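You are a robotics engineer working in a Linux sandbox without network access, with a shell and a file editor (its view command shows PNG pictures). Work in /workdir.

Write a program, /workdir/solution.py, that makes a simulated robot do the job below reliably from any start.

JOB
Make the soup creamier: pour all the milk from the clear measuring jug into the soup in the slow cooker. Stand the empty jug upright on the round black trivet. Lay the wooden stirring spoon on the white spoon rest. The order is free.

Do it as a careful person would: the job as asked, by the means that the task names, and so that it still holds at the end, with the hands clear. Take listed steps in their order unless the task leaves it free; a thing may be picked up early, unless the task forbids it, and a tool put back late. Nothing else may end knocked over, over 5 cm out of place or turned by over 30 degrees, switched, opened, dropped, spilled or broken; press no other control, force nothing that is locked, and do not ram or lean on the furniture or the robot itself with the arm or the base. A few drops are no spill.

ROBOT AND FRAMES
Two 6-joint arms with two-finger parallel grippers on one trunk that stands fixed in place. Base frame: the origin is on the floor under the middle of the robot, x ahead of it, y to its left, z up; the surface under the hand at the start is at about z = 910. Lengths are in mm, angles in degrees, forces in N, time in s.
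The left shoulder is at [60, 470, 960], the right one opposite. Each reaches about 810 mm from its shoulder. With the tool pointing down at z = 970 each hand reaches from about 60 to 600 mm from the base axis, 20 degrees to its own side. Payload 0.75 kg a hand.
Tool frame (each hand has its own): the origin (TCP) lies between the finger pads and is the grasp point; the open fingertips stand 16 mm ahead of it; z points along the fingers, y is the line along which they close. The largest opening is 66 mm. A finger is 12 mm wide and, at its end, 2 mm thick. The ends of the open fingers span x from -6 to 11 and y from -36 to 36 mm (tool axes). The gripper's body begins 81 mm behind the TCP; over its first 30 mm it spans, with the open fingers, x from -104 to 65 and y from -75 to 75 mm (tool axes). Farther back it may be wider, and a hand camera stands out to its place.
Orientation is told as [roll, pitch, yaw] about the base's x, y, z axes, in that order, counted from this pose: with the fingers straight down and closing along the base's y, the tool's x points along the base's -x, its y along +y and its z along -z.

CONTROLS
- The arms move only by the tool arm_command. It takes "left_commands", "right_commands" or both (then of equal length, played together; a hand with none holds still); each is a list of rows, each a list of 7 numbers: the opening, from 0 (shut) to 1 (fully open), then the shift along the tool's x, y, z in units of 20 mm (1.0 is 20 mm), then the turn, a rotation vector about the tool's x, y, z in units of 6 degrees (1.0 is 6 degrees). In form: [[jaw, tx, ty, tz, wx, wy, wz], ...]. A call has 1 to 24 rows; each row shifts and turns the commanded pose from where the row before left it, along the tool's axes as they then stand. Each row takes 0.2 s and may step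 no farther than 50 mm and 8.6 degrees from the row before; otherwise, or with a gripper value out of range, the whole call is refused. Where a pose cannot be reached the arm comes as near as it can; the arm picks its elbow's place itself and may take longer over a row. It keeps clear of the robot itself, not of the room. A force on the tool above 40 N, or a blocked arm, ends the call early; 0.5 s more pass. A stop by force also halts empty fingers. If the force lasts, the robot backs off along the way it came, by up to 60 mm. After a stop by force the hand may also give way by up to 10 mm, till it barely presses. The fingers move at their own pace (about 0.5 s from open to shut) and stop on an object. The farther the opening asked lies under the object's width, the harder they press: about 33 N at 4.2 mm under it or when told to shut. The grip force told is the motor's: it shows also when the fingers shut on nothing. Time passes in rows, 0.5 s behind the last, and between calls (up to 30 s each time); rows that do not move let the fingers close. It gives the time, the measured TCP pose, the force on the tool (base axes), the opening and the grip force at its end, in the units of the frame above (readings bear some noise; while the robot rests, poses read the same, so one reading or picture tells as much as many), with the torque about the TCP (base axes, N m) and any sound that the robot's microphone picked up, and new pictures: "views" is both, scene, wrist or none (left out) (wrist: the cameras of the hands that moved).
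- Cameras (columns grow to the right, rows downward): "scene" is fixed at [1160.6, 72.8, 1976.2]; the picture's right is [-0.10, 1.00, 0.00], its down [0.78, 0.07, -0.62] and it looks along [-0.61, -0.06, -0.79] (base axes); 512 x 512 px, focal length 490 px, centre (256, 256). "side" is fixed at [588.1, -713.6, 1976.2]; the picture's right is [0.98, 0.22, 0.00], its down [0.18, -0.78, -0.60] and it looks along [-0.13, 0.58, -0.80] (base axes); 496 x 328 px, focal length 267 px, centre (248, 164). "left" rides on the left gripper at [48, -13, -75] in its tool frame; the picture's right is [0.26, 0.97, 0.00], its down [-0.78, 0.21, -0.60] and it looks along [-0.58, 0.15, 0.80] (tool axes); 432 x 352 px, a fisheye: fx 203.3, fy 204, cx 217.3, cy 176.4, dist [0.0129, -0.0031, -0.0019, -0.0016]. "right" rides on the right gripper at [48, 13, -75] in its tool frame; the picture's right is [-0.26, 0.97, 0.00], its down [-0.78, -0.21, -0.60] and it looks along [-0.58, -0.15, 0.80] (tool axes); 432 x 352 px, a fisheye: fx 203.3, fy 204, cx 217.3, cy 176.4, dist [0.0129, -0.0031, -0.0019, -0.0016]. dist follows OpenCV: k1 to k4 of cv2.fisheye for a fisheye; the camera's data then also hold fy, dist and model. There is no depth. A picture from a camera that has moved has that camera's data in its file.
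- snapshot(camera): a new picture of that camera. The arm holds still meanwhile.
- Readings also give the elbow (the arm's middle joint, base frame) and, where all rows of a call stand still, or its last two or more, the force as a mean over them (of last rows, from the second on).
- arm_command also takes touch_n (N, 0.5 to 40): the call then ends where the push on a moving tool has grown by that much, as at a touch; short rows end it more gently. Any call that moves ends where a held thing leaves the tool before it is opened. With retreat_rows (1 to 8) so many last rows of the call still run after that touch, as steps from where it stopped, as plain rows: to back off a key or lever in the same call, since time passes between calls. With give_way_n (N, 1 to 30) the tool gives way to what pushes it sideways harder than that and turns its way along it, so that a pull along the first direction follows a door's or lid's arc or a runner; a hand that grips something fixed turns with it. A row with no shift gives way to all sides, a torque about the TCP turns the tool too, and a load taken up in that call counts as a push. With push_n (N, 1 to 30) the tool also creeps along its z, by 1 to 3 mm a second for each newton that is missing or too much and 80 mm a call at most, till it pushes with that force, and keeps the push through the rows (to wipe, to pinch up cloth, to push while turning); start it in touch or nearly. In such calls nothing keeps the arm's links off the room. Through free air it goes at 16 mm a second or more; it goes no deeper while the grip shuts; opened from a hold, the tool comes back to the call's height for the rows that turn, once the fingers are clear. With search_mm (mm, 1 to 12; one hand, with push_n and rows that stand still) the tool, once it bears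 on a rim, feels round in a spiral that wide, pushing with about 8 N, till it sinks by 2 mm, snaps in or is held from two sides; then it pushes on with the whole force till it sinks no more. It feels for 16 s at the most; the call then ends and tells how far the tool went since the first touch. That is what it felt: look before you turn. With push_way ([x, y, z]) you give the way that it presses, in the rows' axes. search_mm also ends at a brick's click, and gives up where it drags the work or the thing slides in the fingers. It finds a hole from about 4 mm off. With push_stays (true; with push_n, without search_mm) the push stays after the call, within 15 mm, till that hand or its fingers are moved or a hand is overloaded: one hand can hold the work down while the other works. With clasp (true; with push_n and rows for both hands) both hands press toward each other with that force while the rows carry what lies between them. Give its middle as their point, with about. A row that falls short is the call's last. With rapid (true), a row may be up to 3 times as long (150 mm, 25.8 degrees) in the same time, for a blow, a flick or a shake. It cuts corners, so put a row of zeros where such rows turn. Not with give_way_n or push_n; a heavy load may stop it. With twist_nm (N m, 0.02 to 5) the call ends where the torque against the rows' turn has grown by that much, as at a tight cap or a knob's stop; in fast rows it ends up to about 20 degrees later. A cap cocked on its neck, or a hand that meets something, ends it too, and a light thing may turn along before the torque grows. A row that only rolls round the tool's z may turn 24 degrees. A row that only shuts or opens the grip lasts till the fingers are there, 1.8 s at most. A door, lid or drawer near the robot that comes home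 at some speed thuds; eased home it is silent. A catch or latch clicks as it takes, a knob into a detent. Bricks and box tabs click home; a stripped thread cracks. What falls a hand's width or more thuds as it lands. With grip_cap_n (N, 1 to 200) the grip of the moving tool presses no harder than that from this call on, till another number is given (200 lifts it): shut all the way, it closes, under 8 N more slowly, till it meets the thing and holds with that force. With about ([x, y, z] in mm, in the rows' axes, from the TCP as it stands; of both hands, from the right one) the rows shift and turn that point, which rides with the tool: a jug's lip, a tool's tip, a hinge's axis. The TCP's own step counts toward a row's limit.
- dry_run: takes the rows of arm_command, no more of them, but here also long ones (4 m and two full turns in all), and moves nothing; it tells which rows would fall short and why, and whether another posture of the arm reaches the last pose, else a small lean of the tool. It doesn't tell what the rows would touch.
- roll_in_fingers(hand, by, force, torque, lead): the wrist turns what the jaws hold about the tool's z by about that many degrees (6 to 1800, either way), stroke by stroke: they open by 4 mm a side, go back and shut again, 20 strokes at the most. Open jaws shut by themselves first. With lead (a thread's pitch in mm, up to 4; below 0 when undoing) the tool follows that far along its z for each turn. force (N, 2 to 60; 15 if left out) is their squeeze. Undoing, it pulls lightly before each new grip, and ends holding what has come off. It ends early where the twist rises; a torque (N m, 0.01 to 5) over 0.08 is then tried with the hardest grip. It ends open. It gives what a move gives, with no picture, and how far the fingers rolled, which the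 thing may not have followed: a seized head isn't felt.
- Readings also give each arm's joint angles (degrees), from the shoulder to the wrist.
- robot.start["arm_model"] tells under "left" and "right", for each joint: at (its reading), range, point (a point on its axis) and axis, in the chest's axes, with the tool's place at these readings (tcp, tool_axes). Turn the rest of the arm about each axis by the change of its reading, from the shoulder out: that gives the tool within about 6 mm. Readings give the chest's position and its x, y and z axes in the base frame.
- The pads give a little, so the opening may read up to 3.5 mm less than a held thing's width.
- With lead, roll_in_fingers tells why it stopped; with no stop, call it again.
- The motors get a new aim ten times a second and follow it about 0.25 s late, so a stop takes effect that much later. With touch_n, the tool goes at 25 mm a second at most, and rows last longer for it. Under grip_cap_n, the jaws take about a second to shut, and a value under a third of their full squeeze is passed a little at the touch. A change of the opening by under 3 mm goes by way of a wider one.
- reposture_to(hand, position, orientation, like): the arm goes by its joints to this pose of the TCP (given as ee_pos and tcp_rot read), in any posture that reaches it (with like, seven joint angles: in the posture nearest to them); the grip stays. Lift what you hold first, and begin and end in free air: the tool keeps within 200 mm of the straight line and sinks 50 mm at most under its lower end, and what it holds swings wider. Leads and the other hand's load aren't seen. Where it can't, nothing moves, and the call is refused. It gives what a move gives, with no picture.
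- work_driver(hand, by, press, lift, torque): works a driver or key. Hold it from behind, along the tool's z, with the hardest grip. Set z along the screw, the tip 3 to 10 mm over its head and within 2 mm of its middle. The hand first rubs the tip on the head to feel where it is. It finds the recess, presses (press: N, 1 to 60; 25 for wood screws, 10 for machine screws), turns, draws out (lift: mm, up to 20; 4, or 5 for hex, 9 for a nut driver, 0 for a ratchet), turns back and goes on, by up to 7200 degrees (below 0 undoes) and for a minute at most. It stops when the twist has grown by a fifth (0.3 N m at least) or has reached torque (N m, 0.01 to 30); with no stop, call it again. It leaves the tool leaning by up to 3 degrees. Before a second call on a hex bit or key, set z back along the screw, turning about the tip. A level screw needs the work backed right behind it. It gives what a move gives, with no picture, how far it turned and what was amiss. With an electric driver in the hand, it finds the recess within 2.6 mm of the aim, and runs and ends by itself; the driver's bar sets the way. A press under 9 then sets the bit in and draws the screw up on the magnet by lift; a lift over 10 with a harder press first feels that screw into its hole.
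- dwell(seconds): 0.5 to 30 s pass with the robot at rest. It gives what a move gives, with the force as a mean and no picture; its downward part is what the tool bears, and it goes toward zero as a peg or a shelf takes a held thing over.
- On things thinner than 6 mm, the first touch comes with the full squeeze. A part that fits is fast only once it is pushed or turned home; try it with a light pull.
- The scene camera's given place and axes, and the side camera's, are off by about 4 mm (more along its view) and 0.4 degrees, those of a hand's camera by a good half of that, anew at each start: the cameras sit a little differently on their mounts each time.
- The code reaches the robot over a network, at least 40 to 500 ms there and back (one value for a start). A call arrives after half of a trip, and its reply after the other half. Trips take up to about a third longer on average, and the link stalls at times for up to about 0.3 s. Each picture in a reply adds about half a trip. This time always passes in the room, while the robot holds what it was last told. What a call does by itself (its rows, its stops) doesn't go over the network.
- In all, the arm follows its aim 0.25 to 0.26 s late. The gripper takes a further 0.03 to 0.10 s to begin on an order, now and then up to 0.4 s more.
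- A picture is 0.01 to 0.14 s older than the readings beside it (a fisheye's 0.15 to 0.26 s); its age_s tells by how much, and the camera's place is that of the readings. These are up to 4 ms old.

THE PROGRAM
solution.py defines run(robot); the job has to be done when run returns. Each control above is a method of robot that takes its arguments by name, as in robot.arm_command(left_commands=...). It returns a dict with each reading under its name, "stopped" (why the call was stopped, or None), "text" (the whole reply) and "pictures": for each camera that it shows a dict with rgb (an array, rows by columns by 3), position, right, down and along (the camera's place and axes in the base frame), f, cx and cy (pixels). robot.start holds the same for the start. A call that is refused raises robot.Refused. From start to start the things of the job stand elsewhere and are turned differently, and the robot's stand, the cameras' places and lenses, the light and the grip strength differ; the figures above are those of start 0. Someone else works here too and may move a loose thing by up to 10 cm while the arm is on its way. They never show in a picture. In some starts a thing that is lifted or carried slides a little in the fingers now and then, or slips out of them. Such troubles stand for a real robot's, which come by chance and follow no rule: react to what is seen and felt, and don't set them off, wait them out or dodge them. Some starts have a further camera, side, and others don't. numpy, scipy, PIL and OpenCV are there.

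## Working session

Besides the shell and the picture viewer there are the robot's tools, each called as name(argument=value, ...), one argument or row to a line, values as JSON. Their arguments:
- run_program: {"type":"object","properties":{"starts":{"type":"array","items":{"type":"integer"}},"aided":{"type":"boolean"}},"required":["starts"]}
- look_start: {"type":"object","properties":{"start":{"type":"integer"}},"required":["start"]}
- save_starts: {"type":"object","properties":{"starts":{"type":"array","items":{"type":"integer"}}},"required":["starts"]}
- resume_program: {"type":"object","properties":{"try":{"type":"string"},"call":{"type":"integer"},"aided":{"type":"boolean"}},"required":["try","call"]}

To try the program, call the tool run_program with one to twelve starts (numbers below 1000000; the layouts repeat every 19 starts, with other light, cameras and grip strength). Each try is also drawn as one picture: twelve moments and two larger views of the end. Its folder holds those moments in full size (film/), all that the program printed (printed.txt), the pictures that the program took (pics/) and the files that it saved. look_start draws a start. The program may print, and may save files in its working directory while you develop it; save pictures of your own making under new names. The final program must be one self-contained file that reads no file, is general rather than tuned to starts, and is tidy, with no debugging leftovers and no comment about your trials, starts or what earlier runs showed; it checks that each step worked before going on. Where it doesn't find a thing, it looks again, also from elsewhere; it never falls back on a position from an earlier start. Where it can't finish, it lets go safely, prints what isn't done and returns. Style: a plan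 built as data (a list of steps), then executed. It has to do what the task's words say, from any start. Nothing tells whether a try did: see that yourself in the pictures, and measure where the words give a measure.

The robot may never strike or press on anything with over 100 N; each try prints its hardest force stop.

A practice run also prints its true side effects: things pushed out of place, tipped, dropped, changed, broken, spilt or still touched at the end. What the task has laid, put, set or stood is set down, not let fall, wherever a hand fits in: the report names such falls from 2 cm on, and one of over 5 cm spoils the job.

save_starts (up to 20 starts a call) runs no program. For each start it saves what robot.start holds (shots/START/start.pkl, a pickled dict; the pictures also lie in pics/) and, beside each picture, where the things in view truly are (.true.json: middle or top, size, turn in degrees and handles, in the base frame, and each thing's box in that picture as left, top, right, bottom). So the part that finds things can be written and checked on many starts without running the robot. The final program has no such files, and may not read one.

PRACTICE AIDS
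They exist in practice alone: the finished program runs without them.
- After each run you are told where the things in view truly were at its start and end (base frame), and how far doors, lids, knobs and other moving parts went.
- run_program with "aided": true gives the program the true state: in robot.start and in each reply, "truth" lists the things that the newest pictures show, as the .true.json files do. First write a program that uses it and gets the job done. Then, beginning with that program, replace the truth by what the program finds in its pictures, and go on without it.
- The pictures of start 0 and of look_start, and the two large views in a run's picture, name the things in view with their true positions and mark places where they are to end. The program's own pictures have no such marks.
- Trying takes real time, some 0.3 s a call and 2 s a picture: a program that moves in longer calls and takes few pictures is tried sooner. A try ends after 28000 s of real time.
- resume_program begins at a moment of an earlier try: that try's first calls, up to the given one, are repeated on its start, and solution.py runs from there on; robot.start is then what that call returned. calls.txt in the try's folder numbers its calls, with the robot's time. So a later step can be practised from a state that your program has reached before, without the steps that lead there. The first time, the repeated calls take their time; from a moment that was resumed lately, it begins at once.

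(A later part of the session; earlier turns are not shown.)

```bash
cd /workdir && cat src/b_vision.py; cat dev/log.py
```

```text
# ---------------------------------------------------------------- pictures

LENS_CIRCLE = 1.08      # radians from a fisheye's axis that hold picture
FINGER = np.array([(14, -3, 5), (5, -3, 5), (-19, 4, -60), (-14, 4, -75), (28, 4, -48), (29, 22, -47),
                   (29, 22, -60), (23, 25, -75), (-14, 25, -75)], float)


class View:
    """A picture with its camera, and which of its pixels show the room."""

    def __init__(self, picture, tool=None, opening=None):
        self.lens = picture
        self.rgb = np.asarray(picture["rgb"], np.float32)
        self.eye = np.asarray(picture["position"], float)
        self.axes = np.array([picture["right"], picture["down"], picture["along"]], float)
        self.on_hand = tool is not None
        self.shown = np.zeros(self.rgb.shape[:2], np.float32)
        self.shown[3:-3, 3:-3] = 1
        if self.on_hand:
            rows, columns = np.indices(self.shown.shape)
            self.shown[np.hypot(columns - picture["cx"], rows - picture["cy"]) > LENS_CIRCLE * picture["f"]] = 0
            for side in (-1, 1):
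                self.hide(carry(tool, (FINGER + (0, opening / 2, 0)) * (1, side, 1)))

    def project(self, points):
        x, y, z = np.moveaxis((points - self.eye) @ self.axes.T, -1, 0)
        lens = self.lens
        if lens.get("model") == "fisheye":
            radius = np.hypot(x, y) + 1e-9
            angle = np.arctan2(radius, z)
            scale = angle * np.polyval([*lens["dist"][::-1], 1], np.minimum(angle, 1.4) ** 2) / radius
        else:
            scale = 1 / np.maximum(z, 1)
        return np.stack([lens["cx"] + lens["f"] * scale * x, lens["cy"] + lens.get("fy", lens["f"]) * scale * y], -1)

    def hide(self, corners):
        """Rule out the pixels that a convex body covers."""
        hull = cv2.convexHull(np.int32(np.round(self.project(corners))))
        cv2.fillConvexPoly(self.shown, hull, 0)
        cv2.polylines(self.shown, [hull], True, 0, 7)

    @cached_property
    def smooth(self):
        return cv2.GaussianBlur(self.rgb, (0, 0), 0.7)

    @cached_property
    def edges(self):
        return edge_directions(self.smooth, self.white)

    def edge_along(self, pixels, normals):
        """At each pixel, how well an edge with that normal shows, from -1 to 1."""
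        return (sample(self.edges, pixels) * doubled(normals)).sum(-1) * sample(self.shown, pixels)

    @cached_property
    def white(self):
        """The colour of white things on the table in this picture."""
        rgb, shown = self.from_above(TABLE, TABLE_AREA, 10.0)
        pixels = rgb[shown > 0.5] if (shown > 0.5).sum() > 200 else self.rgb.reshape(-1, 3)
        level = pixels.min(1)
        return np.maximum(pixels[level >= np.percentile(level, 92)].mean(0), 100)

    def from_above(self, height, area, pitch):
        """The picture laid flat on a level plane; rows run along y and columns along x."""
        x, y = np.meshgrid(np.arange(area[0], area[1], pitch), np.arange(area[2], area[3], pitch))
        pixels = self.project(np.stack([x, y, np.full_like(x, height)], -1))
        return sample(self.smooth, pixels), sample(self.shown, pixels)


def sample(image, pixels):
    return cv2.remap(image, np.ascontiguousarray(pixels, np.float32), None, cv2.INTER_LINEAR)


def edge_directions(rgb, white):
    """Per pixel, the direction across its edge as a doubled angle, of length 1 where the edge is clear."""
    dx, dy = (cv2.Sobel(rgb, -1, *order, scale=1 / 8) for order in ((1, 0), (0, 1)))
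    xx, yy, xy = (cv2.GaussianBlur(part.mean(2), (0, 0), 0.7) for part in (dx * dx, dy * dy, dx * dy))
    faint = float(0.012 * white.mean()) ** 2
    return np.dstack([xx - yy, 2 * xy]) / (xx + yy + faint)[..., None]


def doubled(normals):
    x, y = normals[..., 0], normals[..., 1]
    return np.stack([x * x - y * y, 2 * x * y], -1)


def across(tangents):
    return unit(tangents[..., ::-1] * (1, -1))


# ---------------------------------------------------------------- the shapes of the things

TABLE_AREA = (150.0, 950.0, -800.0, 620.0)

JUG_HEIGHT, JUG_FOOT, JUG_MOUTH, SPOUT = 145.0, 50.0, 60.0, 12.0
HANDLE_THICKNESS, HANDLE_WIDTH = 10.0, 21.0
HANDLE_LINE = [(93, 33), (96.3, 114), (95, 121), (91, 128), (85, 132), (77, 133.5), (62, 133.5)]
CROCK_HEIGHT, CROCK_OPENING, CROCK_OUTSIDE = 217.0, (139.0, 108.0), (172.0, 140.0)
TRIVET_HEIGHT, TRIVET_RADIUS = 19.0, 90.0
SPOON_PROFILE = [(-164.5, 2), (-160, 8), (-153, 12.8), (-143, 13.6), (-36, 11.2), (24, 9.9), (51, 10.3), (60, 14.2),
                 (73, 21.5), (85, 27), (102, 31.6), (121, 33.5), (138, 32.2), (153, 27.3), (160, 19), (164.5, 7)]
REST_PROFILE = [(-109, 6), (-103.5, 17), (-91, 22.7), (-17, 24), (-1.5, 35.5), (16, 43.5), (44, 47.5), (70, 44.5),
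                (88, 36), (100, 25), (109, 10)]


@dataclass(frozen=True)
class Shape:
    """How a thing looks, in its own frame: origin on the table, x along the thing."""
    name: str
    outline: Callable       # the eye's place -> the lines that show as edges
    level_lines: list       # those of them that are level and the same from everywhere
    patch: list             # level rings that bound a part of known colour
    colour: Callable        # white-balanced pixels -> how well each fits that colour, 0 to 1
    yaws: range
    has_handle: bool = False


def oval(a, b, z, count=48):
    angles = np.linspace(0, 2 * np.pi, count + 1)
    return np.c_[a * np.cos(angles), b * np.sin(angles), np.full(count + 1, z)]


def evenly(line, step):
    line = np.asarray(line, float)
    length = np.r_[0, np.cumsum(np.linalg.norm(np.diff(line, axis=0), axis=1))]
    marks = np.linspace(0, length[-1], max(3, int(length[-1] / step) + 1))
    return np.stack([np.interp(marks, length, column) for column in line.T], -1)


def mirrored(profile, z):
    half = np.c_[profile, np.full(len(profile), z)]
    return evenly(np.vstack([half, half[::-1] * (1, -1, 1), half[:1]]), 7)


def ramp(value, zero, one):
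    return np.clip((value - zero) / (one - zero), 0, 1)


def saturation(rgb):
    return 1 - rgb.min(-1) / (rgb.max(-1) + 0.02)


def white_glaze(rgb):
    return ramp(rgb.min(-1), 0.5, 0.75) * ramp(saturation(rgb), 0.35, 0.2)


def milk_white(rgb):
    return ramp(rgb.min(-1), 0.2, 0.35) * ramp(saturation(rgb), 0.4, 0.25)


def cast_iron(rgb):
    return ramp(rgb.max(-1), 0.75, 0.5) * ramp(saturation(rgb), 0.5, 0.3)


def light_wood(rgb):
    return ramp(rgb[..., 1], 0.22, 0.36) * ramp(1 - rgb[..., 2] / (rgb[..., 0] + 0.02), 0.15, 0.35)


def jug_rim():
    rim = oval(1, 1, JUG_HEIGHT, 60)
    from_spout = np.arctan2(rim[:, 1], -rim[:, 0])
    rim[:, :2] *= (JUG_MOUTH + SPOUT * np.exp(-(from_spout / 0.3) ** 2))[:, None]
    return rim


RIM = jug_rim()
HANDLE = evenly([(x, 0, z) for x, z in HANDLE_LINE], 4.5)


def handle_outline(eye):
    tangent = unit(np.gradient(HANDLE, axis=0))
    out = unit(np.cross(tangent, HANDLE - eye))
    edge = out * HANDLE_THICKNESS / 2
    edge[:, 1] += np.tanh(5 * out[:, 1]) * (HANDLE_WIDTH - HANDLE_THICKNESS) / 2
    return [HANDLE + edge, HANDLE - edge]


def jug_outline(eye):
    taper = (JUG_MOUTH - JUG_FOOT) / JUG_HEIGHT
    half = np.arccos(np.clip((JUG_FOOT + taper * eye[2]) / (np.hypot(*eye[:2]) + 1e-9), -1, 0.99))
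    front = np.radians(heading(eye)) + half * np.linspace(-1, 1, 21)
    lines = [RIM, np.c_[JUG_FOOT * np.cos(front), JUG_FOOT * np.sin(front), np.ones(21)]]
    heights = np.linspace(6, 105, 15)
    for angle in front[[0, -1]]:
        radii = JUG_FOOT + taper * heights
        lines.append(np.c_[radii * np.cos(angle), radii * np.sin(angle), heights])
    return lines + handle_outline(eye)


def flat_shape(name, lines, patch, colour, yaws):
    return Shape(name, lambda eye: lines, lines, patch, colour, yaws)


def jug_shape(level):
    radius = JUG_FOOT - 2.5 + (JUG_MOUTH - JUG_FOOT) * level / JUG_HEIGHT
    milk = oval(radius, radius, level, 52)
    return Shape("measuring jug", lambda eye: jug_outline(eye) + [milk], [oval(JUG_MOUTH, JUG_MOUTH, JUG_HEIGHT), milk],
                 [oval(42, 42, level)], milk_white, range(1), has_handle=True)


FULL_JUG, EMPTY_JUG = jug_shape(28.0), jug_shape(3.0)
CROCK = flat_shape("slow cooker", [oval(*CROCK_OPENING, CROCK_HEIGHT - 9, 72), oval(*CROCK_OUTSIDE, CROCK_HEIGHT - 6, 72)],
                   [oval(166, 134, CROCK_HEIGHT - 6), oval(146, 115, CROCK_HEIGHT - 6)], white_glaze, range(0, 180, 6))
TRIVET = flat_shape("trivet", [oval(89, 89, TRIVET_HEIGHT - 3, 72)],
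                    [oval(88, 88, TRIVET_HEIGHT - 3), oval(78, 78, TRIVET_HEIGHT - 3)], cast_iron, range(1))
SPOON = flat_shape("wooden spoon", [mirrored(SPOON_PROFILE, 6)], [mirrored(SPOON_PROFILE, 6)], light_wood, range(0, 360, 3))
REST = flat_shape("spoon rest", [mirrored(REST_PROFILE, 22)], [mirrored(REST_PROFILE, 22)], white_glaze, range(0, 360, 4))


# ---------------------------------------------------------------- finding a shape in a picture

@dataclass
class Sighting:
    pose: np.ndarray
    shown: float        # the share of the outline that lies in view
    matched: float      # the share of the whole outline that lies on edges of the picture
    colour: float

    @property
    def merit(self):
        """How sure a find this is, from 0 to 1; most of the thing has to be in view."""
        return self.matched / max(self.shown, 0.6) * min(1.0, self.colour / 0.6)

    @property
    def fit(self):
        """How well the part in view fits, from 0 to 1."""
        return self.matched / max(self.shown, 0.25)


def trace(view, outline, pose):
    """The outline's points in the thing's frame, and their pixels and normals in the picture."""
    lines = outline(carry(inverse(pose), view.eye))
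    points = np.vstack(lines)
    tangents = unit(np.vstack([np.gradient(line, axis=0) for line in lines]))
    pixels = view.project(carry(pose, points))
    return points, pixels, across(view.project(carry(pose, points + tangents)) - pixels)


def nearest_edges(view, pixels, normals, reach):
    """Along each normal, the offset of the likeliest edge and how clear it is (0 to 1)."""
    steps = np.arange(-reach - 1, reach + 1.01, 0.5)
    probes = pixels[:, None] + normals[:, None] * steps[:, None]
    beside = across(normals)[:, None] * 1.3
    profile = sum(sample(view.smooth, probes + side * beside) for side in (-1, 0, 1)) / 3
    slope = np.sqrt(((profile[:, 2:] - profile[:, :-2]) ** 2).mean(2))
    before, here, after = slope[:, :-2], slope[:, 1:-1], slope[:, 2:]
    steps, probes = steps[2:-2], probes[:, 2:-2]
    clear = ramp(view.edge_along(probes, normals[:, None]), 0.05, 0.5) * (here > before) * (here >= after)
    rank = clear * here ** 0.4 * np.exp(-(steps / reach) ** 2)
    best = np.arange(len(pixels)), rank.argmax(1)
    peak = (after[best] - before[best]) / (2 * here[best] - before[best] - after[best] + 1e-6)
    return steps[best[1]] + 0.25 * np.clip(peak, -1, 1), clear[best]


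def polish(view, shape, pose, prior, spread):
    """Pull the pose onto the picture's edges; it is held to the prior by the spread of its six parts."""
    probes = 0.1 * np.eye(6)
    for reach in (6, 5, 4, 3, 2.5, 2, 2):
        points, pixels, normals = trace(view, shape.outline, pose)
        offsets, clear = nearest_edges(view, pixels, normals, reach)
        slopes = np.stack([((view.project(carry(nudged(pose, probe), points)) - pixels) * normals).sum(1) / 0.1
                           for probe in probes], 1)
        astray, change, noise = difference(pose, prior), np.zeros(6), reach / 3
        for _ in range(4):
            weights = clear / (noise ** 2 + (offsets - slopes @ change) ** 2) / 2
            change = np.linalg.solve(slopes.T * weights @ slopes + np.diag(spread ** -2),
                                     slopes.T * weights @ offsets - astray / spread ** 2)
        pose = nudged(pose, change)
    return judge(view, shape, pose)


def judge(view, shape, pose):
    _, pixels, normals = trace(view, shape.outline, pose)
    offsets, clear = nearest_edges(view, pixels, normals, 2.5)
    shown = sample(view.shown, pixels[None])[0]
    mask, half = patch_mask(shape, 0, 4.0)
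    inside = np.c_[(columns - half) * 4.0, (rows - half) * 4.0, np.full(len(rows), shape.patch[0][0, 2])]
    spots = view.project(carry(pose, inside))[None]
    seen = sample(view.shown, spots)
    colour = (shape.colour(sample(view.smooth, spots) / view.white) * seen).sum() / (seen.sum() + 1)
    return Sighting(pose, shown.mean(), (clear * ramp(np.abs(offsets), 1.8, 0.8)).mean(), colour)


def patch_mask(shape, yaw, pitch):
    half = int(np.linalg.norm(shape.patch[0][:, :2], axis=1).max() / pitch) + 1
    mask = np.zeros((2 * half + 1,) * 2, np.float32)
    cv2.fillPoly(mask, [np.int32(np.round(carry(turn(z=yaw), ring)[:, :2] / pitch)) + half for ring in shape.patch], 1)
    return mask, half


def line_kernel(line, yaw, pitch):
    line = carry(turn(z=yaw), evenly(line, pitch))[:, :2]
    half = int(np.abs(line).max() / pitch) + 2
    kernel = np.zeros((2 * half + 1, 2 * half + 1, 2), np.float32)
    columns, rows = (np.int32(np.round(line / pitch)) + half).T
    np.add.at(kernel, (rows, columns), doubled(across(np.gradient(line, axis=0))) / len(line))
    return kernel


def candidates(view, shape, area, floor, count=4, pitch=4.0):
    """The level poses in the area at which the shape's level lines and colour fit best."""
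    rgb, shown = view.from_above(floor + shape.patch[0][0, 2], area, pitch)
    size = [fft.next_fast_len(int(n + 180 / pitch), True) for n in shown.shape]
    tint = fft.rfft2(np.float32((shape.colour(rgb / view.white) - 0.5) * shown), size)
    fields = []
    for line in shape.level_lines:
        rgb, shown = view.from_above(floor + line[0, 2], area, pitch)
        inside = cv2.erode(shown, np.ones((3, 3), np.uint8))
        fields += [fft.rfft2(part * inside, size) for part in cv2.split(edge_directions(rgb, view.white))]

    def correlate(spectra, kernels):
        product = 0
        for spectrum, kernel in zip(spectra, kernels):
            padded = np.zeros(size, np.float32)
            span = np.arange(len(kernel)) - len(kernel) // 2
            padded[np.ix_(-span, -span)] = kernel
            product = product + spectrum * fft.rfft2(padded)
        return fft.irfft2(product, size)[:shown.shape[0], :shown.shape[1]]

    scores = []
    for yaw in shape.yaws:
        lines = [part for line in shape.level_lines for part in cv2.split(line_kernel(line, yaw, pitch))]
        mask, _ = patch_mask(shape, yaw, pitch)
        scores.append(correlate(fields, lines) * (0.5 + correlate([tint], [mask / mask.sum()])))
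    score, which = np.max(scores, 0), np.argmax(scores, 0)
    for _ in range(count):
        row, column = np.unravel_index(score.argmax(), score.shape)
        yield shift(area[0] + column * pitch, area[2] + row * pitch, floor) @ turn(z=shape.yaws[which[row, column]])
        cv2.circle(score, (int(column), int(row)), int(25 / pitch), -1, -1)


def handle_turns(view, pose):
    """The jug's pose turned about its axis to the two yaws at which handle and spout fit best."""
    def outline(eye):
        return handle_outline(eye) + [RIM[22:39]]
    poses = [pose @ turn(z=yaw) for yaw in range(0, 360, 3)]
    traces = [trace(view, outline, turned) for turned in poses]
    score = view.edge_along(np.array([t[1] for t in traces]), np.array([t[2] for t in traces])).mean(1)
    first = score.argmax()
    score[np.abs(wrap(3 * (np.arange(len(poses)) - first))) < 20] = -1
    return [poses[first], poses[score.argmax()]]


def spread_of(view):
    """How far a level thing may seem out of place and tilted, given how well the camera's pose is known."""
    return np.array([30, 30, 10, 3, 3, 30.0] if view.on_hand else [30, 30, 4, 0.4, 0.4, 30.0])


def search(view, shape, area=TABLE_AREA, floor=TABLE):
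    """The best sighting of the shape standing anywhere in the area."""
    found, spread = [], spread_of(view)
    for pose in candidates(view, shape, area, floor):
        if shape.has_handle:
            round_body = flat_shape(shape.name, shape.level_lines, shape.patch, shape.colour, shape.yaws)
            body = polish(view, round_body, pose, pose, spread).pose
            found += [polish(view, shape, turned, shift(*place(pose)) @ turn(z=yaw_of(turned)), spread)
                      for turned in handle_turns(view, body)]
        else:
            found.append(polish(view, shape, pose, pose, spread))
    return max(found, key=lambda sighting: sighting.merit)


def track(view, shape, guess, reach=(30, 30, 18)):
    """The best sighting of the shape within reach of a guessed pose."""
    moves = np.stack(np.meshgrid(*(np.arange(-r, r + 1, 3.0) for r in reach)), -1).reshape(-1, 3)
    points, _, normals = trace(view, shape.outline, guess)
    score = view.edge_along(view.project(carry(guess, points[::2]) + moves[:, None]), normals[::2]).mean(1)
    found = []
    for _ in range(3):
        move = moves[score.argmax()]
        found.append(polish(view, shape, shift(*move) @ guess, guess, spread_of(view)))
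        score[np.linalg.norm(moves - move, axis=1) < 10] = -1
    return max(found, key=lambda sighting: sighting.matched)


def spot(view, shape, guess):
    """The best sighting of the shape at a guessed pose or wherever it has been pushed from there."""
    x, y, z = place(guess)
    found = track(view, shape, guess), search(view, shape, (x - 300, x + 300, y - 300, y + 300), z)
    return max(found, key=lambda sighting: sighting.merit)


def hide_spoon(view, spoon):
    for part in (SPOON_PROFILE[:7], SPOON_PROFILE[6:]):
        view.hide(carry(spoon, np.vstack([mirrored(part, 2), mirrored(part, 10)])))




# ======== development logging
import pickle, time
np.set_printoptions(suppress=True,precision=1,linewidth=220)
_T={}; _pic=[0]
def _P(p): return np.r_[place(p),yaw_of(p),rotation_vector(p[:3,:3]@levelled(p)[:3,:3].T)[:2]]
_NAMES={'slow cooker':'stoneware crock'}
def _true(name):
    o=_T.get(_NAMES.get(name,name))
    if not o: return ''
    P=shift(*o['centre'])@turn(z=o['yaw'])
    if 'jug' in name: P=P@shift(x=-14)
    return 'true %s yaw %s tilt %s z %s'%(place(P),o['yaw'],o['tilt'],o['foot_top_z'])
def _wrap(name):
    f=globals()[name]
    def g(view,shape,*a,**k):
        _d[0]+=1; r=f(view,shape,*a,**k); _d[0]-=1
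        if _d[0]==0:
            print('   #%d %s %s %s'%(view.n,view.cam,name,shape.name+(' (empty)' if shape is EMPTY_JUG else '')),_P(r.pose),'merit %.2f fit %.2f shown %.2f col %.2f'%(r.merit,r.fit,r.shown,r.colour),_true(shape.name))
            _LOG.append(dict(n=view.n,cam=view.cam,fn=name,shape=shape.name,empty=shape is EMPTY_JUG,args=a,pose=r.pose,merit=r.merit,fit=r.fit,shown=r.shown,tool=view.tool,opening=view.opening,truth=dict(_T))); pickle.dump(_LOG,open('log.pkl','wb'))
        return r
    globals()[name]=g
_d=[0]; _LOG=[]; _last=['']
for _n in('search','track','spot'): _wrap(_n)
_vi=View.__init__
def _init(self,picture,tool=None,opening=None): _vi(self,picture,tool,opening); self.n=_pic[0]; self.cam=_last[0]; self.tool=tool; self.opening=opening
View.__init__=_init
def _show(a,tag):
    r=a.reading;h=a.side
    print('   %s %s t %.0f'%(h,tag,r['time']),place(a.pose),'err',difference(a.pose,a.aim)[:3],'F',r[h+'_force'],'w',a.width,'q',np.delete(r[h+'_joint angles'],2).round(0),r.get('stopped') or '',_true(a.load.name) if a.load else '',r.get('sound') or '')
_low=[False]
_play=Arm.play
def _p(self,poses):
    try: _play(self,poses)
    finally:
        if len(poses)>5 or _low[0] or self.reading.get('stopped'): _show(self,'lower' if _low[0] else 'move')
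Arm.play=_p
_lower=Arm.lower
def _l(self,h):
    print('   lower to %.1f'%h); _low[0]=True
    try: _lower(self,h)
    finally: _low[0]=False
Arm.lower=_l
_attempt=attempt
def attempt(job,*steps):
    def named(s):
        def g(job): print('==',s.__name__); s(job)
        g.__name__=s.__name__; return g
    return _attempt(job,*map(named,steps))
class _R:
    def __init__(s,r): s.r=r; s.start=r.start; s.Refused=r.Refused; s.note(r.start)
    def note(s,o):
        t=o.get('truth') or []
        for x in t:
            old=_T.get(x['name'])
            if x['name'] in('measuring jug','stoneware crock','trivet','wooden spoon','spoon rest'): _T[x['name']]=x
        if 'text' in o:
            for l in o['text'].split('\n'):
                if any(k in l.lower() for k in('sound','thud','heard','click')): print('   SOUND',l)
        return o
    def snapshot(s,camera): _pic[0]+=1; _last[0]=camera; return s.note(s.r.snapshot(camera=camera))
    def arm_command(s,**k): return s.note(s.r.arm_command(**k))
_run=run
def run(robot): _run(_R(robot))
```

```bash
cd /workdir && ls runs/009*/ && cut -c1-260 runs/009_start5/printed.txt | sed -n '1,140p'
```

```text
runs/009_start5/:
calls.txt
film
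film.png
log.pkl
pics
printed.txt
solution.py

runs/009_start7/:
calls.txt
film
film.png
log.pkl
pics
printed.txt
solution.py
== find_rest
   #1 scene search spoon rest [ 495.2 -414.8  911.5  -95.8   -0.1    0. ] merit 0.96 fit 0.96 shown 1.00 col 0.96 true [ 488. -404.  925.] yaw -95.0 tilt 7 z [904.0, 945.0]
   #2 side search spoon rest [ 492.6 -417.5  911.7  -94.8   -0.2   -0. ] merit 0.89 fit 0.89 shown 1.00 col 0.99 true [ 488. -404.  925.] yaw -95.0 tilt 7 z [904.0, 945.0]
   right move t 5 [ 406.5 -415.7 1145.9] err [-3.2 -0.9 -0.6] F [-11.5, -3.3, -9.0] w 65.8 q [ 11. -12.  89.  -4.  84.  11.]   
   #3 right spot spoon rest [ 497.9 -418.   909.5  -93.9   -1.    -4.8] merit 0.94 fit 0.94 shown 1.00 col 0.97 true [ 488. -404.  925.] yaw -95.0 tilt 7 z [904.0, 945.0]
== pick_up_spoon
   #4 scene search wooden spoon [ 335.1 -416.1  913.5   79.8   -0.2    0.2] merit 0.84 fit 0.84 shown 1.00 col 0.95 true [ 329. -405.  917.] yaw 80.0 tilt 1 z [910.0, 923.0]
   #5 side search wooden spoon [ 332.6 -424.8  910.3   80.4    0.1   -0. ] merit 0.93 fit 0.93 shown 1.00 col 0.97 true [ 329. -405.  917.] yaw 80.0 tilt 1 z [910.0, 923.0]
   right move t 11 [ 250.  -424.3 1146.3] err [2.9 0.5 1.1] F [9.5, 1.9, 8.6] w 65.8 q [ 21. -40. 110.  -7.  92.  19.]   
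   #6 right spot wooden spoon [ 337.4 -417.4  919.3   81.2    2.3   -5.4] merit 0.96 fit 0.96 shown 1.00 col 0.77 true [ 329. -405.  917.] yaw 80.0 tilt 1 z [910.0, 923.0]
   right move t 16 [ 344.9 -348.1 1065.9] err [-3.4 -0.8  0.6] F [-11.9, -4.4, -8.0] w 46.1 q [ 23.  -9.  99.  -0.  90. 122.]   
   #7 right track wooden spoon [ 335.6 -404.2  917.2   79.8    2.2    0.3] merit 0.97 fit 0.97 shown 0.93 col 0.90 true [ 329. -405.  917.] yaw 80.0 tilt 1 z [910.0, 923.0]
   right move t 20 [ 343.7 -369.6  971. ] err [1.4 1.1 1.5] F [6.0, 4.6, 5.3] w 46.1 q [ 18.  -8. 117.   2.  71. 118.]   
   #8 right track wooden spoon [ 330.7 -406.   914.4   80.3    1.     1.1] merit 0.96 fit 0.96 shown 0.83 col 0.89 true [ 329. -405.  917.] yaw 80.0 tilt 1 z [910.0, 923.0]
   lower to 931.9
   right lower t 28 [ 337.2 -371.3  953.8] err [1.3 0.4 5.6] F [0.7, 1.3, 6.6] w 46.1 q [ 19.  -8. 120.   1.  69. 118.]   
   right lower t 28 [ 337.2 -371.3  950. ] err [1.3 0.4 5.8] F [1.0, 1.2, 7.4] w 46.1 q [ 19.  -8. 120.   1.  68. 118.]   
   right lower t 29 [ 337.5 -371.1  945.6] err [1.6 0.6 5.4] F [0.9, 1.3, 6.9] w 46.1 q [ 19.  -7. 121.   1.  67. 118.]   
   right lower t 30 [ 337.5 -371.2  941.1] err [1.6 0.5 4.9] F [0.7, 1.8, 6.0] w 46.1 q [ 19.  -7. 121.   1.  66. 118.]   
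   right lower t 31 [ 337.6 -371.2  937.5] err [1.7 0.5 5.3] F [-0.1, 1.3, 6.7] w 46.1 q [ 19.  -6. 122.   1.  65. 118.]   
   right lower t 31 [ 337.6 -371.4  934.2] err [1.7 0.3 6. ] F [1.4, 1.9, 7.6] w 46.1 q [ 19.  -6. 122.   1.  65. 118.]   
   right lower t 32 [ 337.8 -371.1  931.9] err [1.9 0.6 6. ] F [0.2, 1.9, 7.8] w 46.1 q [ 19.  -6. 122.   1.  64. 118.]   
   #9 right track wooden spoon [ 329.4 -404.6  913.7   80.6    0.8    1.1] merit 0.94 fit 0.94 shown 0.80 col 0.88 true [ 329. -405.  917.] yaw 80.0 tilt 1 z [910.0, 923.0]
   right move t 39 [ 335.7 -371.4 1036.9] err [-0.2  0.3 -9. ] F [1.6, 0.7, -9.5] w 18.8 q [ 19. -10. 106.   2.  87. 118.]  true [ 329. -401. 1029.] yaw 81.0 tilt 27 z [1008.0, 1049.0] 
== lay_spoon
   #10 scene search spoon rest [ 495.  -414.8  911.2  -95.8   -0.1    0. ] merit 0.96 fit 0.96 shown 1.00 col 0.95 true [ 488. -404.  925.] yaw -95.0 tilt 7 z [904.0, 945.0]
   #11 side search spoon rest [ 492.6 -416.7  912.   -94.8   -0.2   -0. ] merit 0.91 fit 0.91 shown 1.00 col 0.99 true [ 488. -404.  925.] yaw -95.0 tilt 7 z [904.0, 945.0]
   right move t 48 [ 387.1 -434.1 1049.1] err [-3.9  0.2  1.2] F [-13.3, -0.1, -7.3] w 18.8 q [  7.  -5.  98.  -1.  87. -77.]  true [ 390. -404. 1041.] yaw -96.0 tilt 37 z [1010.0, 1072.0] 
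   #12 right track wooden spoon [ 388.4 -409.  1038.9  -95.3   -0.2   -0.1] merit 0.53 fit 0.73 shown 0.44 col 0.79 true [ 390. -404. 1041.] yaw -95.0 tilt 36 z [1010.0, 1072.0]
   #12 right spot spoon rest [ 495.6 -419.1  910.5  -92.8   -0.5   -4.6] merit 0.63 fit 0.89 shown 0.42 col 0.99 true [ 488. -404.  925.] yaw -95.0 tilt 7 z [904.0, 945.0]
   right move t 53 [ 495.8 -414.8  975.3] err [ 0.6 -2.2  5.8] F [2.8, -0.2, 6.9] w 18.8 q [  7.  14.  88.   1.  73. -80.]  true [ 498. -386.  969.] yaw -93.0 tilt 32 z [932.0, 1006.0] 
   #13 right track wooden spoon [ 499.9 -367.7  954.1  -92.4    3.2   -3.6] merit 0.60 fit 0.75 shown 0.48 col 0.70 true [ 498. -383.  962.] yaw -93.0 tilt 32 z [924.0, 1000.0]
   #13 right track spoon rest [ 498.7 -412.3  918.4  -97.1   -1.7   -4.7] merit 0.34 fit 0.68 shown 0.30 col 0.65 true [ 488. -404.  925.] yaw -95.0 tilt 7 z [904.0, 945.0]
   #14 right track wooden spoon [ 500.2 -399.7  947.5  -96.6    3.2   -4.6] merit 0.59 fit 0.78 shown 0.46 col 0.79 true [ 498. -397.  960.] yaw -98.0 tilt 30 z [927.0, 993.0]
   #14 right track spoon rest [ 492.5 -416.7  908.4  -94.1   -0.7   -4.9] merit 0.42 fit 0.97 shown 0.26 col 0.80 true [ 488. -404.  925.] yaw -95.0 tilt 7 z [904.0, 945.0]
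   lower to 945.5
   right lower t 62 [ 486.7 -409.5  965.4] err [  0.5  -0.9 -10.1] F [18.4, 2.4, 2.2] w 18.8 q [  9.  12.  94.  -2.  68. -75.]  true [ 490. -381.  956.] yaw -95.0 tilt 30 z [927.0, 985.0] 
   right lower t 62 [ 486.9 -409.1  962.3] err [ 0.7 -0.5 -9.2] F [17.3, 2.1, 1.5] w 18.8 q [  9.  12.  94.  -2.  67. -75.]  true [ 490. -381.  953.] yaw -95.0 tilt 29 z [924.0, 983.0] 
   right lower t 63 [ 486.8 -409.   959.7] err [ 0.6 -0.4 -7.8] F [16.2, 3.3, 2.2] w 18.8 q [  9.  12.  95.  -2.  66. -75.]  true [ 490. -381.  951.] yaw -95.0 tilt 29 z [921.0, 980.0] 
   right lower t 64 [ 487.1 -409.2  957.7] err [ 0.9 -0.6 -5.8] F [13.3, 2.3, 2.6] w 18.8 q [  9.  12.  95.  -2.  66. -75.]  true [ 491. -381.  949.] yaw -95.0 tilt 29 z [919.0, 978.0] 
   right lower t 65 [ 487.2 -409.5  955.4] err [ 1.  -0.9 -4.1] F [13.5, 2.1, 3.1] w 18.8 q [  9.  12.  96.  -2.  65. -75.]  true [ 491. -382.  946.] yaw -95.0 tilt 29 z [917.0, 975.0] 
   right lower t 65 [ 487.6 -409.6  953.8] err [ 1.4 -1.  -1.7] F [11.1, 1.6, 4.2] w 18.8 q [  9.  12.  96.  -2.  64. -75.]  true [ 491. -382.  945.] yaw -95.0 tilt 28 z [916.0, 974.0] 
   right lower t 66 [ 486.9 -409.5  950.2] err [ 0.7 -0.9 -1.3] F [9.7, 1.6, 5.0] w 18.7 q [  9.  12.  97.  -2.  64. -75.]  true [ 491. -382.  939.] yaw -95.0 tilt 30 z [916.0, 963.0] 
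   right lower t 67 [ 487.9 -409.3  949.5] err [ 1.7 -0.7  2. ] F [8.1, 1.6, 6.5] w 18.7 q [  9.  12.  97.  -2.  63. -75.]  true [ 491. -382.  938.] yaw -95.0 tilt 30 z [914.0, 963.0] 
   right lower t 68 [ 488.4 -408.7  947.8] err [ 2.2 -0.1  4.3] F [8.5, 1.2, 8.1] w 18.7 q [  9.  12.  97.  -2.  62. -75.]  true [ 492. -381.  935.] yaw -95.0 tilt 30 z [903.0, 967.0] 
   right lower t 68 [ 487.5 -408.8  947.7] err [ 1.3 -0.2 -1.4] F [-3.5, -1.0, -0.6] w 18.7 q [  9.  12.  97.  -2.  63. -75.]  true [ 491. -381.  935.] yaw -95.0 tilt 30 z [903.0, 967.0] 
   right move t 73 [ 487.5 -408.7 1054.3] err [  1.3  -0.1 -14.8] F [-1.2, 0.0, -8.9] w 28.7 q [  9.  10.  79.  -2.  85. -76.]   
== check_spoon
   right move t 77 [ 415.6 -418.5 1140.2] err [ 5.5  0.6 -5.3] F [16.1, 1.2, 9.0] w 65.7 q [ 10. -11.  89.  -4.  84.  10.]   
   #15 right spot wooden spoon [ 494.3 -382.5  936.   -98.    -6.3    4. ] merit 0.97 fit 0.97 shown 1.00 col 0.90 true [ 489. -381.  931.] yaw -95.0 tilt 4 z [919.0, 944.0]
   #15 right track spoon rest [ 484.7 -421.   930.8  -96.7    1.7   -0.6] merit 0.92 fit 0.92 shown 0.63 col 0.82 true [ 490. -405.  925.] yaw -97.0 tilt 8 z [904.0, 946.0]
== park
== find_crock
   #16 scene search slow cooker [605.6 190.6 916.4  76.    0.2   0.2] merit 0.86 fit 0.86 shown 1.00 col 1.00 true [ 600.  200. 1055.] yaw 76.0 tilt 0 z [984.0, 1127.0]
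   #17 side search slow cooker [604.5 195.1 918.8  76.3  -0.3  -0.1] merit 0.88 fit 0.88 shown 1.00 col 1.00 true [ 600.  200. 1055.] yaw 76.0 tilt 0 z [984.0, 1127.0]
== pick_up_jug
   #18 scene search measuring jug [338.7  78.2 911.  -86.5  -0.6  -0.1] merit 0.85 fit 0.85 shown 0.86 col 1.00 true [336.3  88.  983. ] yaw -87.0 tilt 1 z [910.0, 1057.0]
   #19 side search measuring jug [340.9  79.7 912.  -89.8  -0.3  -0.3] merit 0.77 fit 0.77 shown 1.00 col 1.00 true [336.3  88.  983. ] yaw -87.0 tilt 1 z [910.0, 1057.0]
   left move t 88 [ 170.1   78.6 1177.1] err [-1.5  0.4 -5.6] F [1.5, 18.8, -12.9] w 66.2 q [ 93.   9.  65. -42. 104.  81.]   
   #20 left spot measuring jug [351.4  82.5 922.2 -86.2  -2.8  -1.8] merit 0.86 fit 0.86 shown 0.99 col 1.00 true [336.3  88.  983. ] yaw -87.0 tilt 1 z [910.0, 1057.0]
   left move t 92 [ 248.3  -19.  1122.6] err [-3.6  0.8 -5.7] F [-3.7, 28.9, -13.2] w 66.2 q [ 85.  33.  40. -46. 101.  76.]   
   #21 left track measuring jug [343.6  81.6 916.4 -86.1  -2.6  -2.3] merit 0.87 fit 0.87 shown 0.96 col 1.00 true [336.3  88.  983. ] yaw -87.0 tilt 1 z [910.0, 1057.0]
   left move t 100 [ 253.9  -14.9 1040.9] err [ 0.2 -0.6 -1.1] F [1.1, -3.5, 4.5] w 66.2 q [ 90.  33.  76. -76.  89. 111.]   
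   #22 left track measuring jug [341.6  74.2 918.6 -89.5  -3.2  -2.8] merit 0.82 fit 0.82 shown 0.84 col 1.00 true [336.3  88.  983. ] yaw -87.0 tilt 1 z [910.0, 1057.0]
   #23 left track measuring jug [341.   74.3 916.8 -89.   -3.2  -2.6] merit 0.79 fit 0.79 shown 0.71 col 1.00 true [336.3  88.  983. ] yaw -87.0 tilt 1 z [910.0, 1057.0]
   #24 left track measuring jug [341.9  76.1 914.7 -89.   -3.1  -2.8] merit 0.59 fit 0.79 shown 0.45 col 1.00 true [336.3  88.  983. ] yaw -87.0 tilt 1 z [910.0, 1057.0]
   left move t 117 [ 342.7  -19.  1034.6] err [ -0.8  -5.  -36.4] F [1.8, 0.2, -13.2] w 6.0 q [ 80.  34.  75. -80.  77. 108.]  true [336.3  83.  996. ] yaw -87.0 tilt 3 z [919.0, 1073.0] 
   left move t 121 [ 303.    31.4 1268. ] err [  0.7 -19.6 -28.1] F [1.2, -0.8, -11.9] w 4.7 q [ 84.  20.  53. -76.  89.  72.]  true [ 291.  131. 1233.] yaw -90.0 tilt 11 z [1150.0, 1316.0] 
== pour_milk
   left move t 127 [ 352.6  172.9 1272.4] err [-0.5 -3.4 -8.6] F [-12.1, 4.0, -15.0] w 3.9 q [ 28. -19.  96.  55.  49. -55.]  true [ 433.   231.2 1250. ] yaw -158.0 tilt 10 z [1165.0, 1334.0] 
   #25 scene search slow cooker [605.6 190.7 916.1  76.    0.2   0.2] merit 0.86 fit 0.86 shown 1.00 col 1.00 true [ 600.  200. 1055.] yaw 76.0 tilt 0 z [984.0, 1127.0]
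   #26 side search slow cooker [605.1 194.5 916.8  77.1  -0.3   0. ] merit 0.79 fit 0.79 shown 1.00 col 0.96 true [ 600.  200. 1055.] yaw 76.0 tilt 0 z [984.0, 1127.0]
   left move t 136 [ 492.8  115.7 1346.9] err [  1.9  -5.8 -10.6] F [-20.4, 10.1, -20.2] w 3.9 q [27. 12. 50. 49. 51. 18.]  true [ 504.9  157.8 1269. ] yaw -141.0 tilt 61 z [1153.0, 1385.0] 
   left move t 142 [ 559.4  139.  1333.2] err [  5.5  -8.7 -11.2] F [13.2, -3.3, 9.1] w 2.8 q [27. 13. 56. 40. 30. 47.]   
pour milk: the measuring jug slipped out of the left hand
== draw_back
   left move t 146 [ 503.7  201.1 1330.7] err [ 12.6 -11.  -16.1] F [17.3, -8.3, 8.7] w 35.7 q [22. -4. 78. 53. 30. 34.]   
   SOUND heard: thud
   left move t 150 [ 307.5  467.2 1156.7] err [ 7.6 -2.9 -1.4] F [14.0, 1.9, 9.6] w 66.1 q [  0. -18.  90.   0. 109.   0.]   
== find_crock
   #27 scene search slow cooker [605.6 190.5 916.3  76.    0.2   0.2] merit 0.86 fit 0.86 shown 1.00 col 1.00 true [ 600.  200. 1055.] yaw 76.0 tilt 0 z [984.0, 1127.0]
   #28 side search slow cooker [604.7 194.9 918.3  76.5  -0.3  -0.1] merit 0.88 fit 0.88 shown 1.00 col 1.00 true [ 600.  200. 1055.] yaw 76.0 tilt 0 z [984.0, 1127.0]
== pick_up_jug
   #29 scene search measuring jug [ 622.1 -100.1  911.2   56.2    0.1    0.2] merit 0.47 fit 0.47 shown 1.00 col 1.00 true [415. 336. 967.] yaw -86.0 tilt 86 z [886.0, 1048.0]
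   #30 side search measuring jug [386.1 -88.9 909.5  64.9   0.    0. ] merit 0.54 fit 0.54 shown 1.00 col 0.99 true [415. 336. 967.] yaw -86.0 tilt 86 z [886.0, 1048.0]
   left move t 157 [ 183.8   80.6 1189.2] err [-0.4 -1.9 -4.7] F [1.3, 19.0, -14.1] w 66.1 q [ 91.   9.  62. -42. 105.  77.]   
   #31 left spot measuring jug [377.9  15.9 938.   25.5   6.4   0. ] merit 0.42 fit 0.42 shown 0.94 col 1.00 true [415. 336. 967.] yaw -86.0 tilt 86 z [886.0, 1048.0]
   #32 left spot measuring jug [366.2  11.6 922.9  19.4   2.7   0.7] merit 0.42 fit 0.42 shown 0.96 col 1.00 true [415. 336. 967.] yaw -86.0 tilt 86 z [886.0, 1048.0]
   #33 left search measuring jug [414.5  21.3 910.7  22.7  -0.2   1.1] merit 0.47 fit 0.47 shown 0.71 col 1.00 true [415. 336. 967.] yaw -86.0 tilt 86 z [886.0, 1048.0]
   #34 left search measuring jug [464.5  -4.7 911.7  38.2   3.6   2.3] merit 0.47 fit 0.47 shown 0.81 col 1.00 true [415. 336. 967.] yaw -86.0 tilt 86 z [886.0, 1048.0]
   left move t 172 [ 214.7  342.2 1196.7] err [-0.3 -7.8  0.9] F [0.7, -8.2, 12.4] w 66.1 q [ 67. -36. 100. -28. 103.  57.]   
   #35 left search measuring jug [ 393.5  333.1  907.6 -144.9   -3.6    7.2] merit 0.39 fit 0.39 shown 1.00 col 1.00 true [415. 336. 967.] yaw -86.0 tilt 86 z [886.0, 1048.0]
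   left move t 176 [ 135.    96.9 1192.5] err [-0.  -3.1 -3.3] F [1.5, 18.0, -15.7] w 66.1 q [ 94.   8.  60. -33. 112.  80.]   
   #36 left search measuring jug [400.8  19.3 910.2  17.1   2.2  -0.7] merit 0.43 fit 0.43 shown 0.83 col 1.00 true [415. 336. 967.] yaw -86.0 tilt 86 z [886.0, 1048.0]
pick up jug: the measuring jug is not to be found
== draw_back
   left move t 183 [  90.7  153.2 1245. ] err [  7.6 -31.5 -28.7] F [0.3, -1.9, -7.2] w 66.1 q [102.   4.  54. -37. 126.  80.]   
   left move t 186 [ 307.8  447.6 1141.5] err [  7.9 -22.5 -16.6] F [-10.7, -0.6, -11.5] w 66.1 q [  6. -18.  93.  -0. 106.   5.]   
== find_crock
   #37 scene search slow cooker [605.6 190.6 916.3  75.9   0.2   0.2] merit 0.85 fit 0.85 shown 1.00 col 1.00 true [ 600.  200. 1055.] yaw 76.0 tilt 0 z [984.0, 1127.0]
   #38 side search slow cooker [604.7 194.9 918.3  76.4  -0.3  -0.1] merit 0.88 fit 0.88 shown 1.00 col 1.00 true [ 600.  200. 1055.] yaw 76.0 tilt 0 z [984.0, 1127.0]
== pick_up_jug
   #39 scene search measuring jug [625.6 -94.4 914.8  73.4  -0.1   0.3] merit 0.48 fit 0.48 shown 1.00 col 1.00 true [415. 336. 967.] yaw -86.0 tilt 86 z [886.0, 1048.0]
   #40 side search measuring jug [386.  -89.  909.4  64.9   0.    0. ] merit 0.54 fit 0.54 shown 1.00 col 0.99 true [415. 336. 967.] yaw -86.0 tilt 86 z [886.0, 1048.0]
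   left move t 195 [ 194.4   61.3 1171.7] err [ 10.2 -21.2 -22.2] F [-0.2, 19.1, -13.5] w 66.1 q [ 89.  12.  61. -41. 102.  78.]   
   #41 left spot measuring jug [368.1  11.5 919.6  26.1   5.5  -0.7] merit 0.39 fit 0.39 shown 0.95 col 1.00 true [415. 336. 967.] yaw -86.0 tilt 86 z [886.0, 1048.0]
   #42 left spot measuring jug [368.   11.7 919.4  26.6   5.9  -0.2] merit 0.39 fit 0.39 shown 0.96 col 1.00 true [415. 336. 967.] yaw -86.0 tilt 86 z [886.0, 1048.0]
   #43 left search measuring jug [456.1  -2.8 918.9  37.8   0.8   5.4] merit 0.48 fit 0.48 shown 0.75 col 1.00 true [415. 336. 967.] yaw -86.0 tilt 86 z [886.0, 1048.0]
   #44 left search measuring jug [567.1   9.3 910.9  41.6   2.9   0.4] merit 0.43 fit 0.43 shown 0.97 col 0.95 true [415. 336. 967.] yaw -86.0 tilt 86 z [886.0, 1048.0]
   left move t 212 [ 226.6  322.4 1178. ] err [ 11.6 -27.6 -17.8] F [1.8, -9.5, 11.0] w 66.1 q [ 66. -33. 102. -28.  98.  58.]   
   #45 left search measuring jug [647.7 373.1 908.6   3.4   0.1  -2.5] merit 0.40 fit 0.40 shown 1.00 col 0.99 true [415. 336. 967.] yaw -86.0 tilt 86 z [886.0, 1048.0]
   left move t 217 [ 145.1   77.6 1175.6] err [ 10.1 -22.4 -20.2] F [1.6, 18.9, -15.0] w 66.1 q [ 92.  11.  59. -32. 109.  80.]   
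   #46 left search measuring jug [589.  114.6 918.2 -33.   -3.9  -2.8] merit 0.47 fit 0.47 shown 1.00 col 0.69 true [415. 336. 967.] yaw -86.0 tilt 86 z [886.0, 1048.0]
pick up jug: the measuring jug is not to be found
== draw_back
   left move t 224 [  90.6  150.7 1243.4] err [0. 0. 0.] F [1.0, -0.6, -11.5] w 66.1 q [102.   4.  54. -37. 126.  80.]   
draw back: the left arm did not get there: out of reach
== find_crock
   #47 scene search slow cooker [605.6 190.6 916.4  75.9   0.2   0.2] merit 0.84 fit 0.84 shown 1.00 col 1.00 true [ 600.  200. 1055.] yaw 76.0 tilt 0 z [984.0, 1127.0]
   #48 side search slow cooker [604.7 194.9 918.3  76.4  -0.3  -0.1] merit 0.88 fit 0.88 shown 1.00 col 1.00 true [ 600.  200. 1055.] yaw 76.0 tilt 0 z [984.0, 1127.0]
== pick_up_jug
   #49 scene search measuring jug [624.6 -94.3 913.6  73.3  -0.1   0.3] merit 0.48 fit 0.48 shown 1.00 col 1.00 true [415. 336. 967.] yaw -86.0 tilt 86 z [886.0, 1048.0]
   #50 side search measuring jug [386.  -89.5 909.5  64.9   0.    0. ] merit 0.54 fit 0.54 shown 1.00 col 0.98 true [415. 336. 967.] yaw -86.0 tilt 86 z [886.0, 1048.0]
   left move t 229 [ 182.6   91.  1209.9] err [-1.6  8.5 16. ] F [-0.9, 0.4, 4.2] w 66.1 q [ 90.   7.  61. -41. 106.  77.]   
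   #51 left spot measuring jug [366.4  13.  930.   18.   -0.4  -3.5] merit 0.42 fit 0.42 shown 0.98 col 1.00 true [415. 336. 967.] yaw -86.0 tilt 86 z [886.0, 1048.0]
   #52 left spot measuring jug [374.7  15.1 930.9  18.9   2.5  -0.3] merit 0.41 fit 0.41 shown 0.97 col 1.00 true [415. 336. 967.] yaw -86.0 tilt 86 z [886.0, 1048.0]
   #53 left search measuring jug [380.7  21.9 917.3  33.   -2.   -2.6] merit 0.46 fit 0.46 shown 0.82 col 1.00 true [415. 336. 967.] yaw -86.0 tilt 86 z [886.0, 1048.0]
   #54 left search measuring jug [463.9  -4.9 919.   37.9   1.9   2.6] merit 0.47 fit 0.47 shown 0.84 col 1.00 true [415. 336. 967.] yaw -86.0 tilt 86 z [886.0, 1048.0]
   left move t 246 [ 216.4  353.6 1199.6] err [1.4 3.6 3.8] F [1.1, -8.3, 12.8] w 66.1 q [ 62. -38. 100. -26. 101.  54.]   
   #55 left search measuring jug [ 473.4  335.4  919.5 -152.1    2.8   -2.3] merit 0.41 fit 0.41 shown 0.98 col 0.99 true [415. 336. 967.] yaw -86.0 tilt 86 z [886.0, 1048.0]
   left move t 252 [ 136.1  108.4 1208.6] err [ 1.1  8.4 12.8] F [1.8, 17.4, -16.4] w 66.1 q [ 94.   5.  60. -32. 112.  80.]   
   #56 left search measuring jug [744.9   7.4 913.3  27.8   1.5  -2.4] merit 0.45 fit 0.45 shown 1.00 col 0.92 true [415. 336. 967.] yaw -86.0 tilt 86 z [886.0, 1048.0]
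pick up jug: the measuring jug is not to be found
== draw_back
   left move t 258 [  93.2  166.3 1258.5] err [ 10.1 -18.4 -15.2] F [1.2, -0.7, -10.0] w 66.1 q [102.   1.  54. -37. 126.  80.]   
   left move t 262 [ 308.3  455.2 1138.2] err [  8.4 -14.9 -19.9] F [-11.0, 0.4, -10.3] w 66.1 q [  1. -18.  94.   3. 106.   2.]   
== find_crock
   #57 scene search slow cooker [605.7 190.6 916.3  76.    0.2   0.2] merit 0.85 fit 0.85 shown 1.00 col 1.00 true [ 600.  200. 1055.] yaw 76.0 tilt 0 z [984.0, 1127.0]
   #58 side search slow cooker [604.7 195.  918.3  76.4  -0.3  -0.1] merit 0.88 fit 0.88 shown 1.00 col 1.00 true [ 600.  200. 1055.] yaw 76.0 tilt 0 z [984.0, 1127.0]
== pick_up_jug
```

```bash
cd /workdir && ls runs/ && cut -c1-230 runs/007_start2/printed.txt 2>/dev/null | head -70; cat dev/e3.py | head -120
```

```text
002_start0
003_start2
007_start0
008_start0
008_start7
009_start5
009_start7
LIP=np.array([-72,0,145.])
def run(robot):
    T=things(robot.start['truth']); L=Arm(robot,'left')
    print(robot.dry_run(left_commands=L.rows([shift(300,260,1130)@pointing(-30,60),shift(280,200,1010)@pointing(0,15),shift(300,300,1050)@pointing(-40,30),shift(380,350,1030)@pointing(-90,25)]))['text'])
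    J=truepose(T,'measuring jug'); side=1 if yaw_of(J)>0 else -1; phi=15
    G=shift(95.5,0,100)@pointing(-90*side,phi)
    C=np.array(T['stoneware crock']['centre']); V=np.array(T['trivet']['centre'])
    L.move(shift(z=90)@J@G@shift(z=-90)@turn(y=20), J@G@shift(z=-80)); show(L,'look')
    f=track(L.look(),JUG,J); print(difference(f.pose,J),f.merit); 
    L.move(f.pose@G@shift(z=-45)); L.settle(f.pose@G@shift(z=-45)); show(L,'pre')
    f=track(L.look(),JUG,f.pose); print(difference(f.pose,J),f.merit); 
    L.set_opening(36); L.move(f.pose@G@shift(z=4),mm=8); show(L,'in'); L.settle(f.pose@G@shift(z=4)); show(L,'in')
    g=track(L.look(),JUG,f.pose); print(difference(g.pose,J),g.merit,g.shown); tell(robot,'measuring jug')
    L.set_opening(0); L.wait(3); show(L,'shut')
    g=track(L.look(),JUG,f.pose); print(difference(g.pose,J),g.merit,g.shown); tell(robot,'measuring jug')
    for dz in(15,15,30):
        L.move(shift(z=dz)@L.aim,mm=5); L.wait(3); show(L,'lift')
        g=track(L.look(),JUG,L.pose@inverse(G)); print(difference(g.pose,L.pose@inverse(G)),g.merit,g.shown); tell(robot,'measuring jug')
    spot=C[:2]-45*unit(C[:2]-L.shoulder[:2])
    def pour(th,z,back=0):
        s=spot-back*unit(C[:2]-L.shoulder[:2])
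        c=[shift(*s,z)@turn(z=y+90*side)@turn(y=-th)@shift(*-LIP)@G for y in np.arange(-80,40,0.5)]
        return min(c,key=L.stretch)
    L.move(shift(z=1270-place(L.aim)[2])@L.aim,mm=15); show(L,'up'); tell(robot,'measuring jug')
    L.move(pour(15,1300,60),mm=12,degrees=3); show(L,'over'); tell(robot,'measuring jug')
    for th,z in((35,1265),(50,1230),(60,1210),(68,1200),(76,1190),(84,1180),(92,1175),(100,1175),(110,1175)):
        P=pour(th,z); L.move(P,mm=6,degrees=1.5); L.wait(3); show(L,'pour %d'%th); print('   jug centre wanted',carry(P@inverse(G),(14,0,72.5)),L.stretch(P).round(3)); L.look(); tell(robot,'measuring jug')
    L.wait(10)
    L.move(*[pour(th,z) for th,z in((84,1180),(60,1210),(35,1265))],pour(0,1310,80),mm=15,degrees=5); show(L,'back'); L.look(); tell(robot,'measuring jug')
    y=L.bearing(V)+30
    P=shift(V[0],V[1],929)@turn(z=y+90*side)@G
    L.move(shift(z=230)@P,shift(z=40)@P); L.settle(shift(z=40)@P); show(L,'above'); L.look(); tell(robot,'measuring jug')
    for i in range(10):
        L.move(shift(z=-5)@L.aim); L.wait(3); show(L,'down'); print('   ',things(L.reading['truth'])['measuring jug'])
    L.set_opening(36); show(L,'open'); L.look(); tell(robot,'measuring jug')
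    L.move(L.aim@shift(z=-70),mm=10); L.look(); tell(robot,'measuring jug')
```

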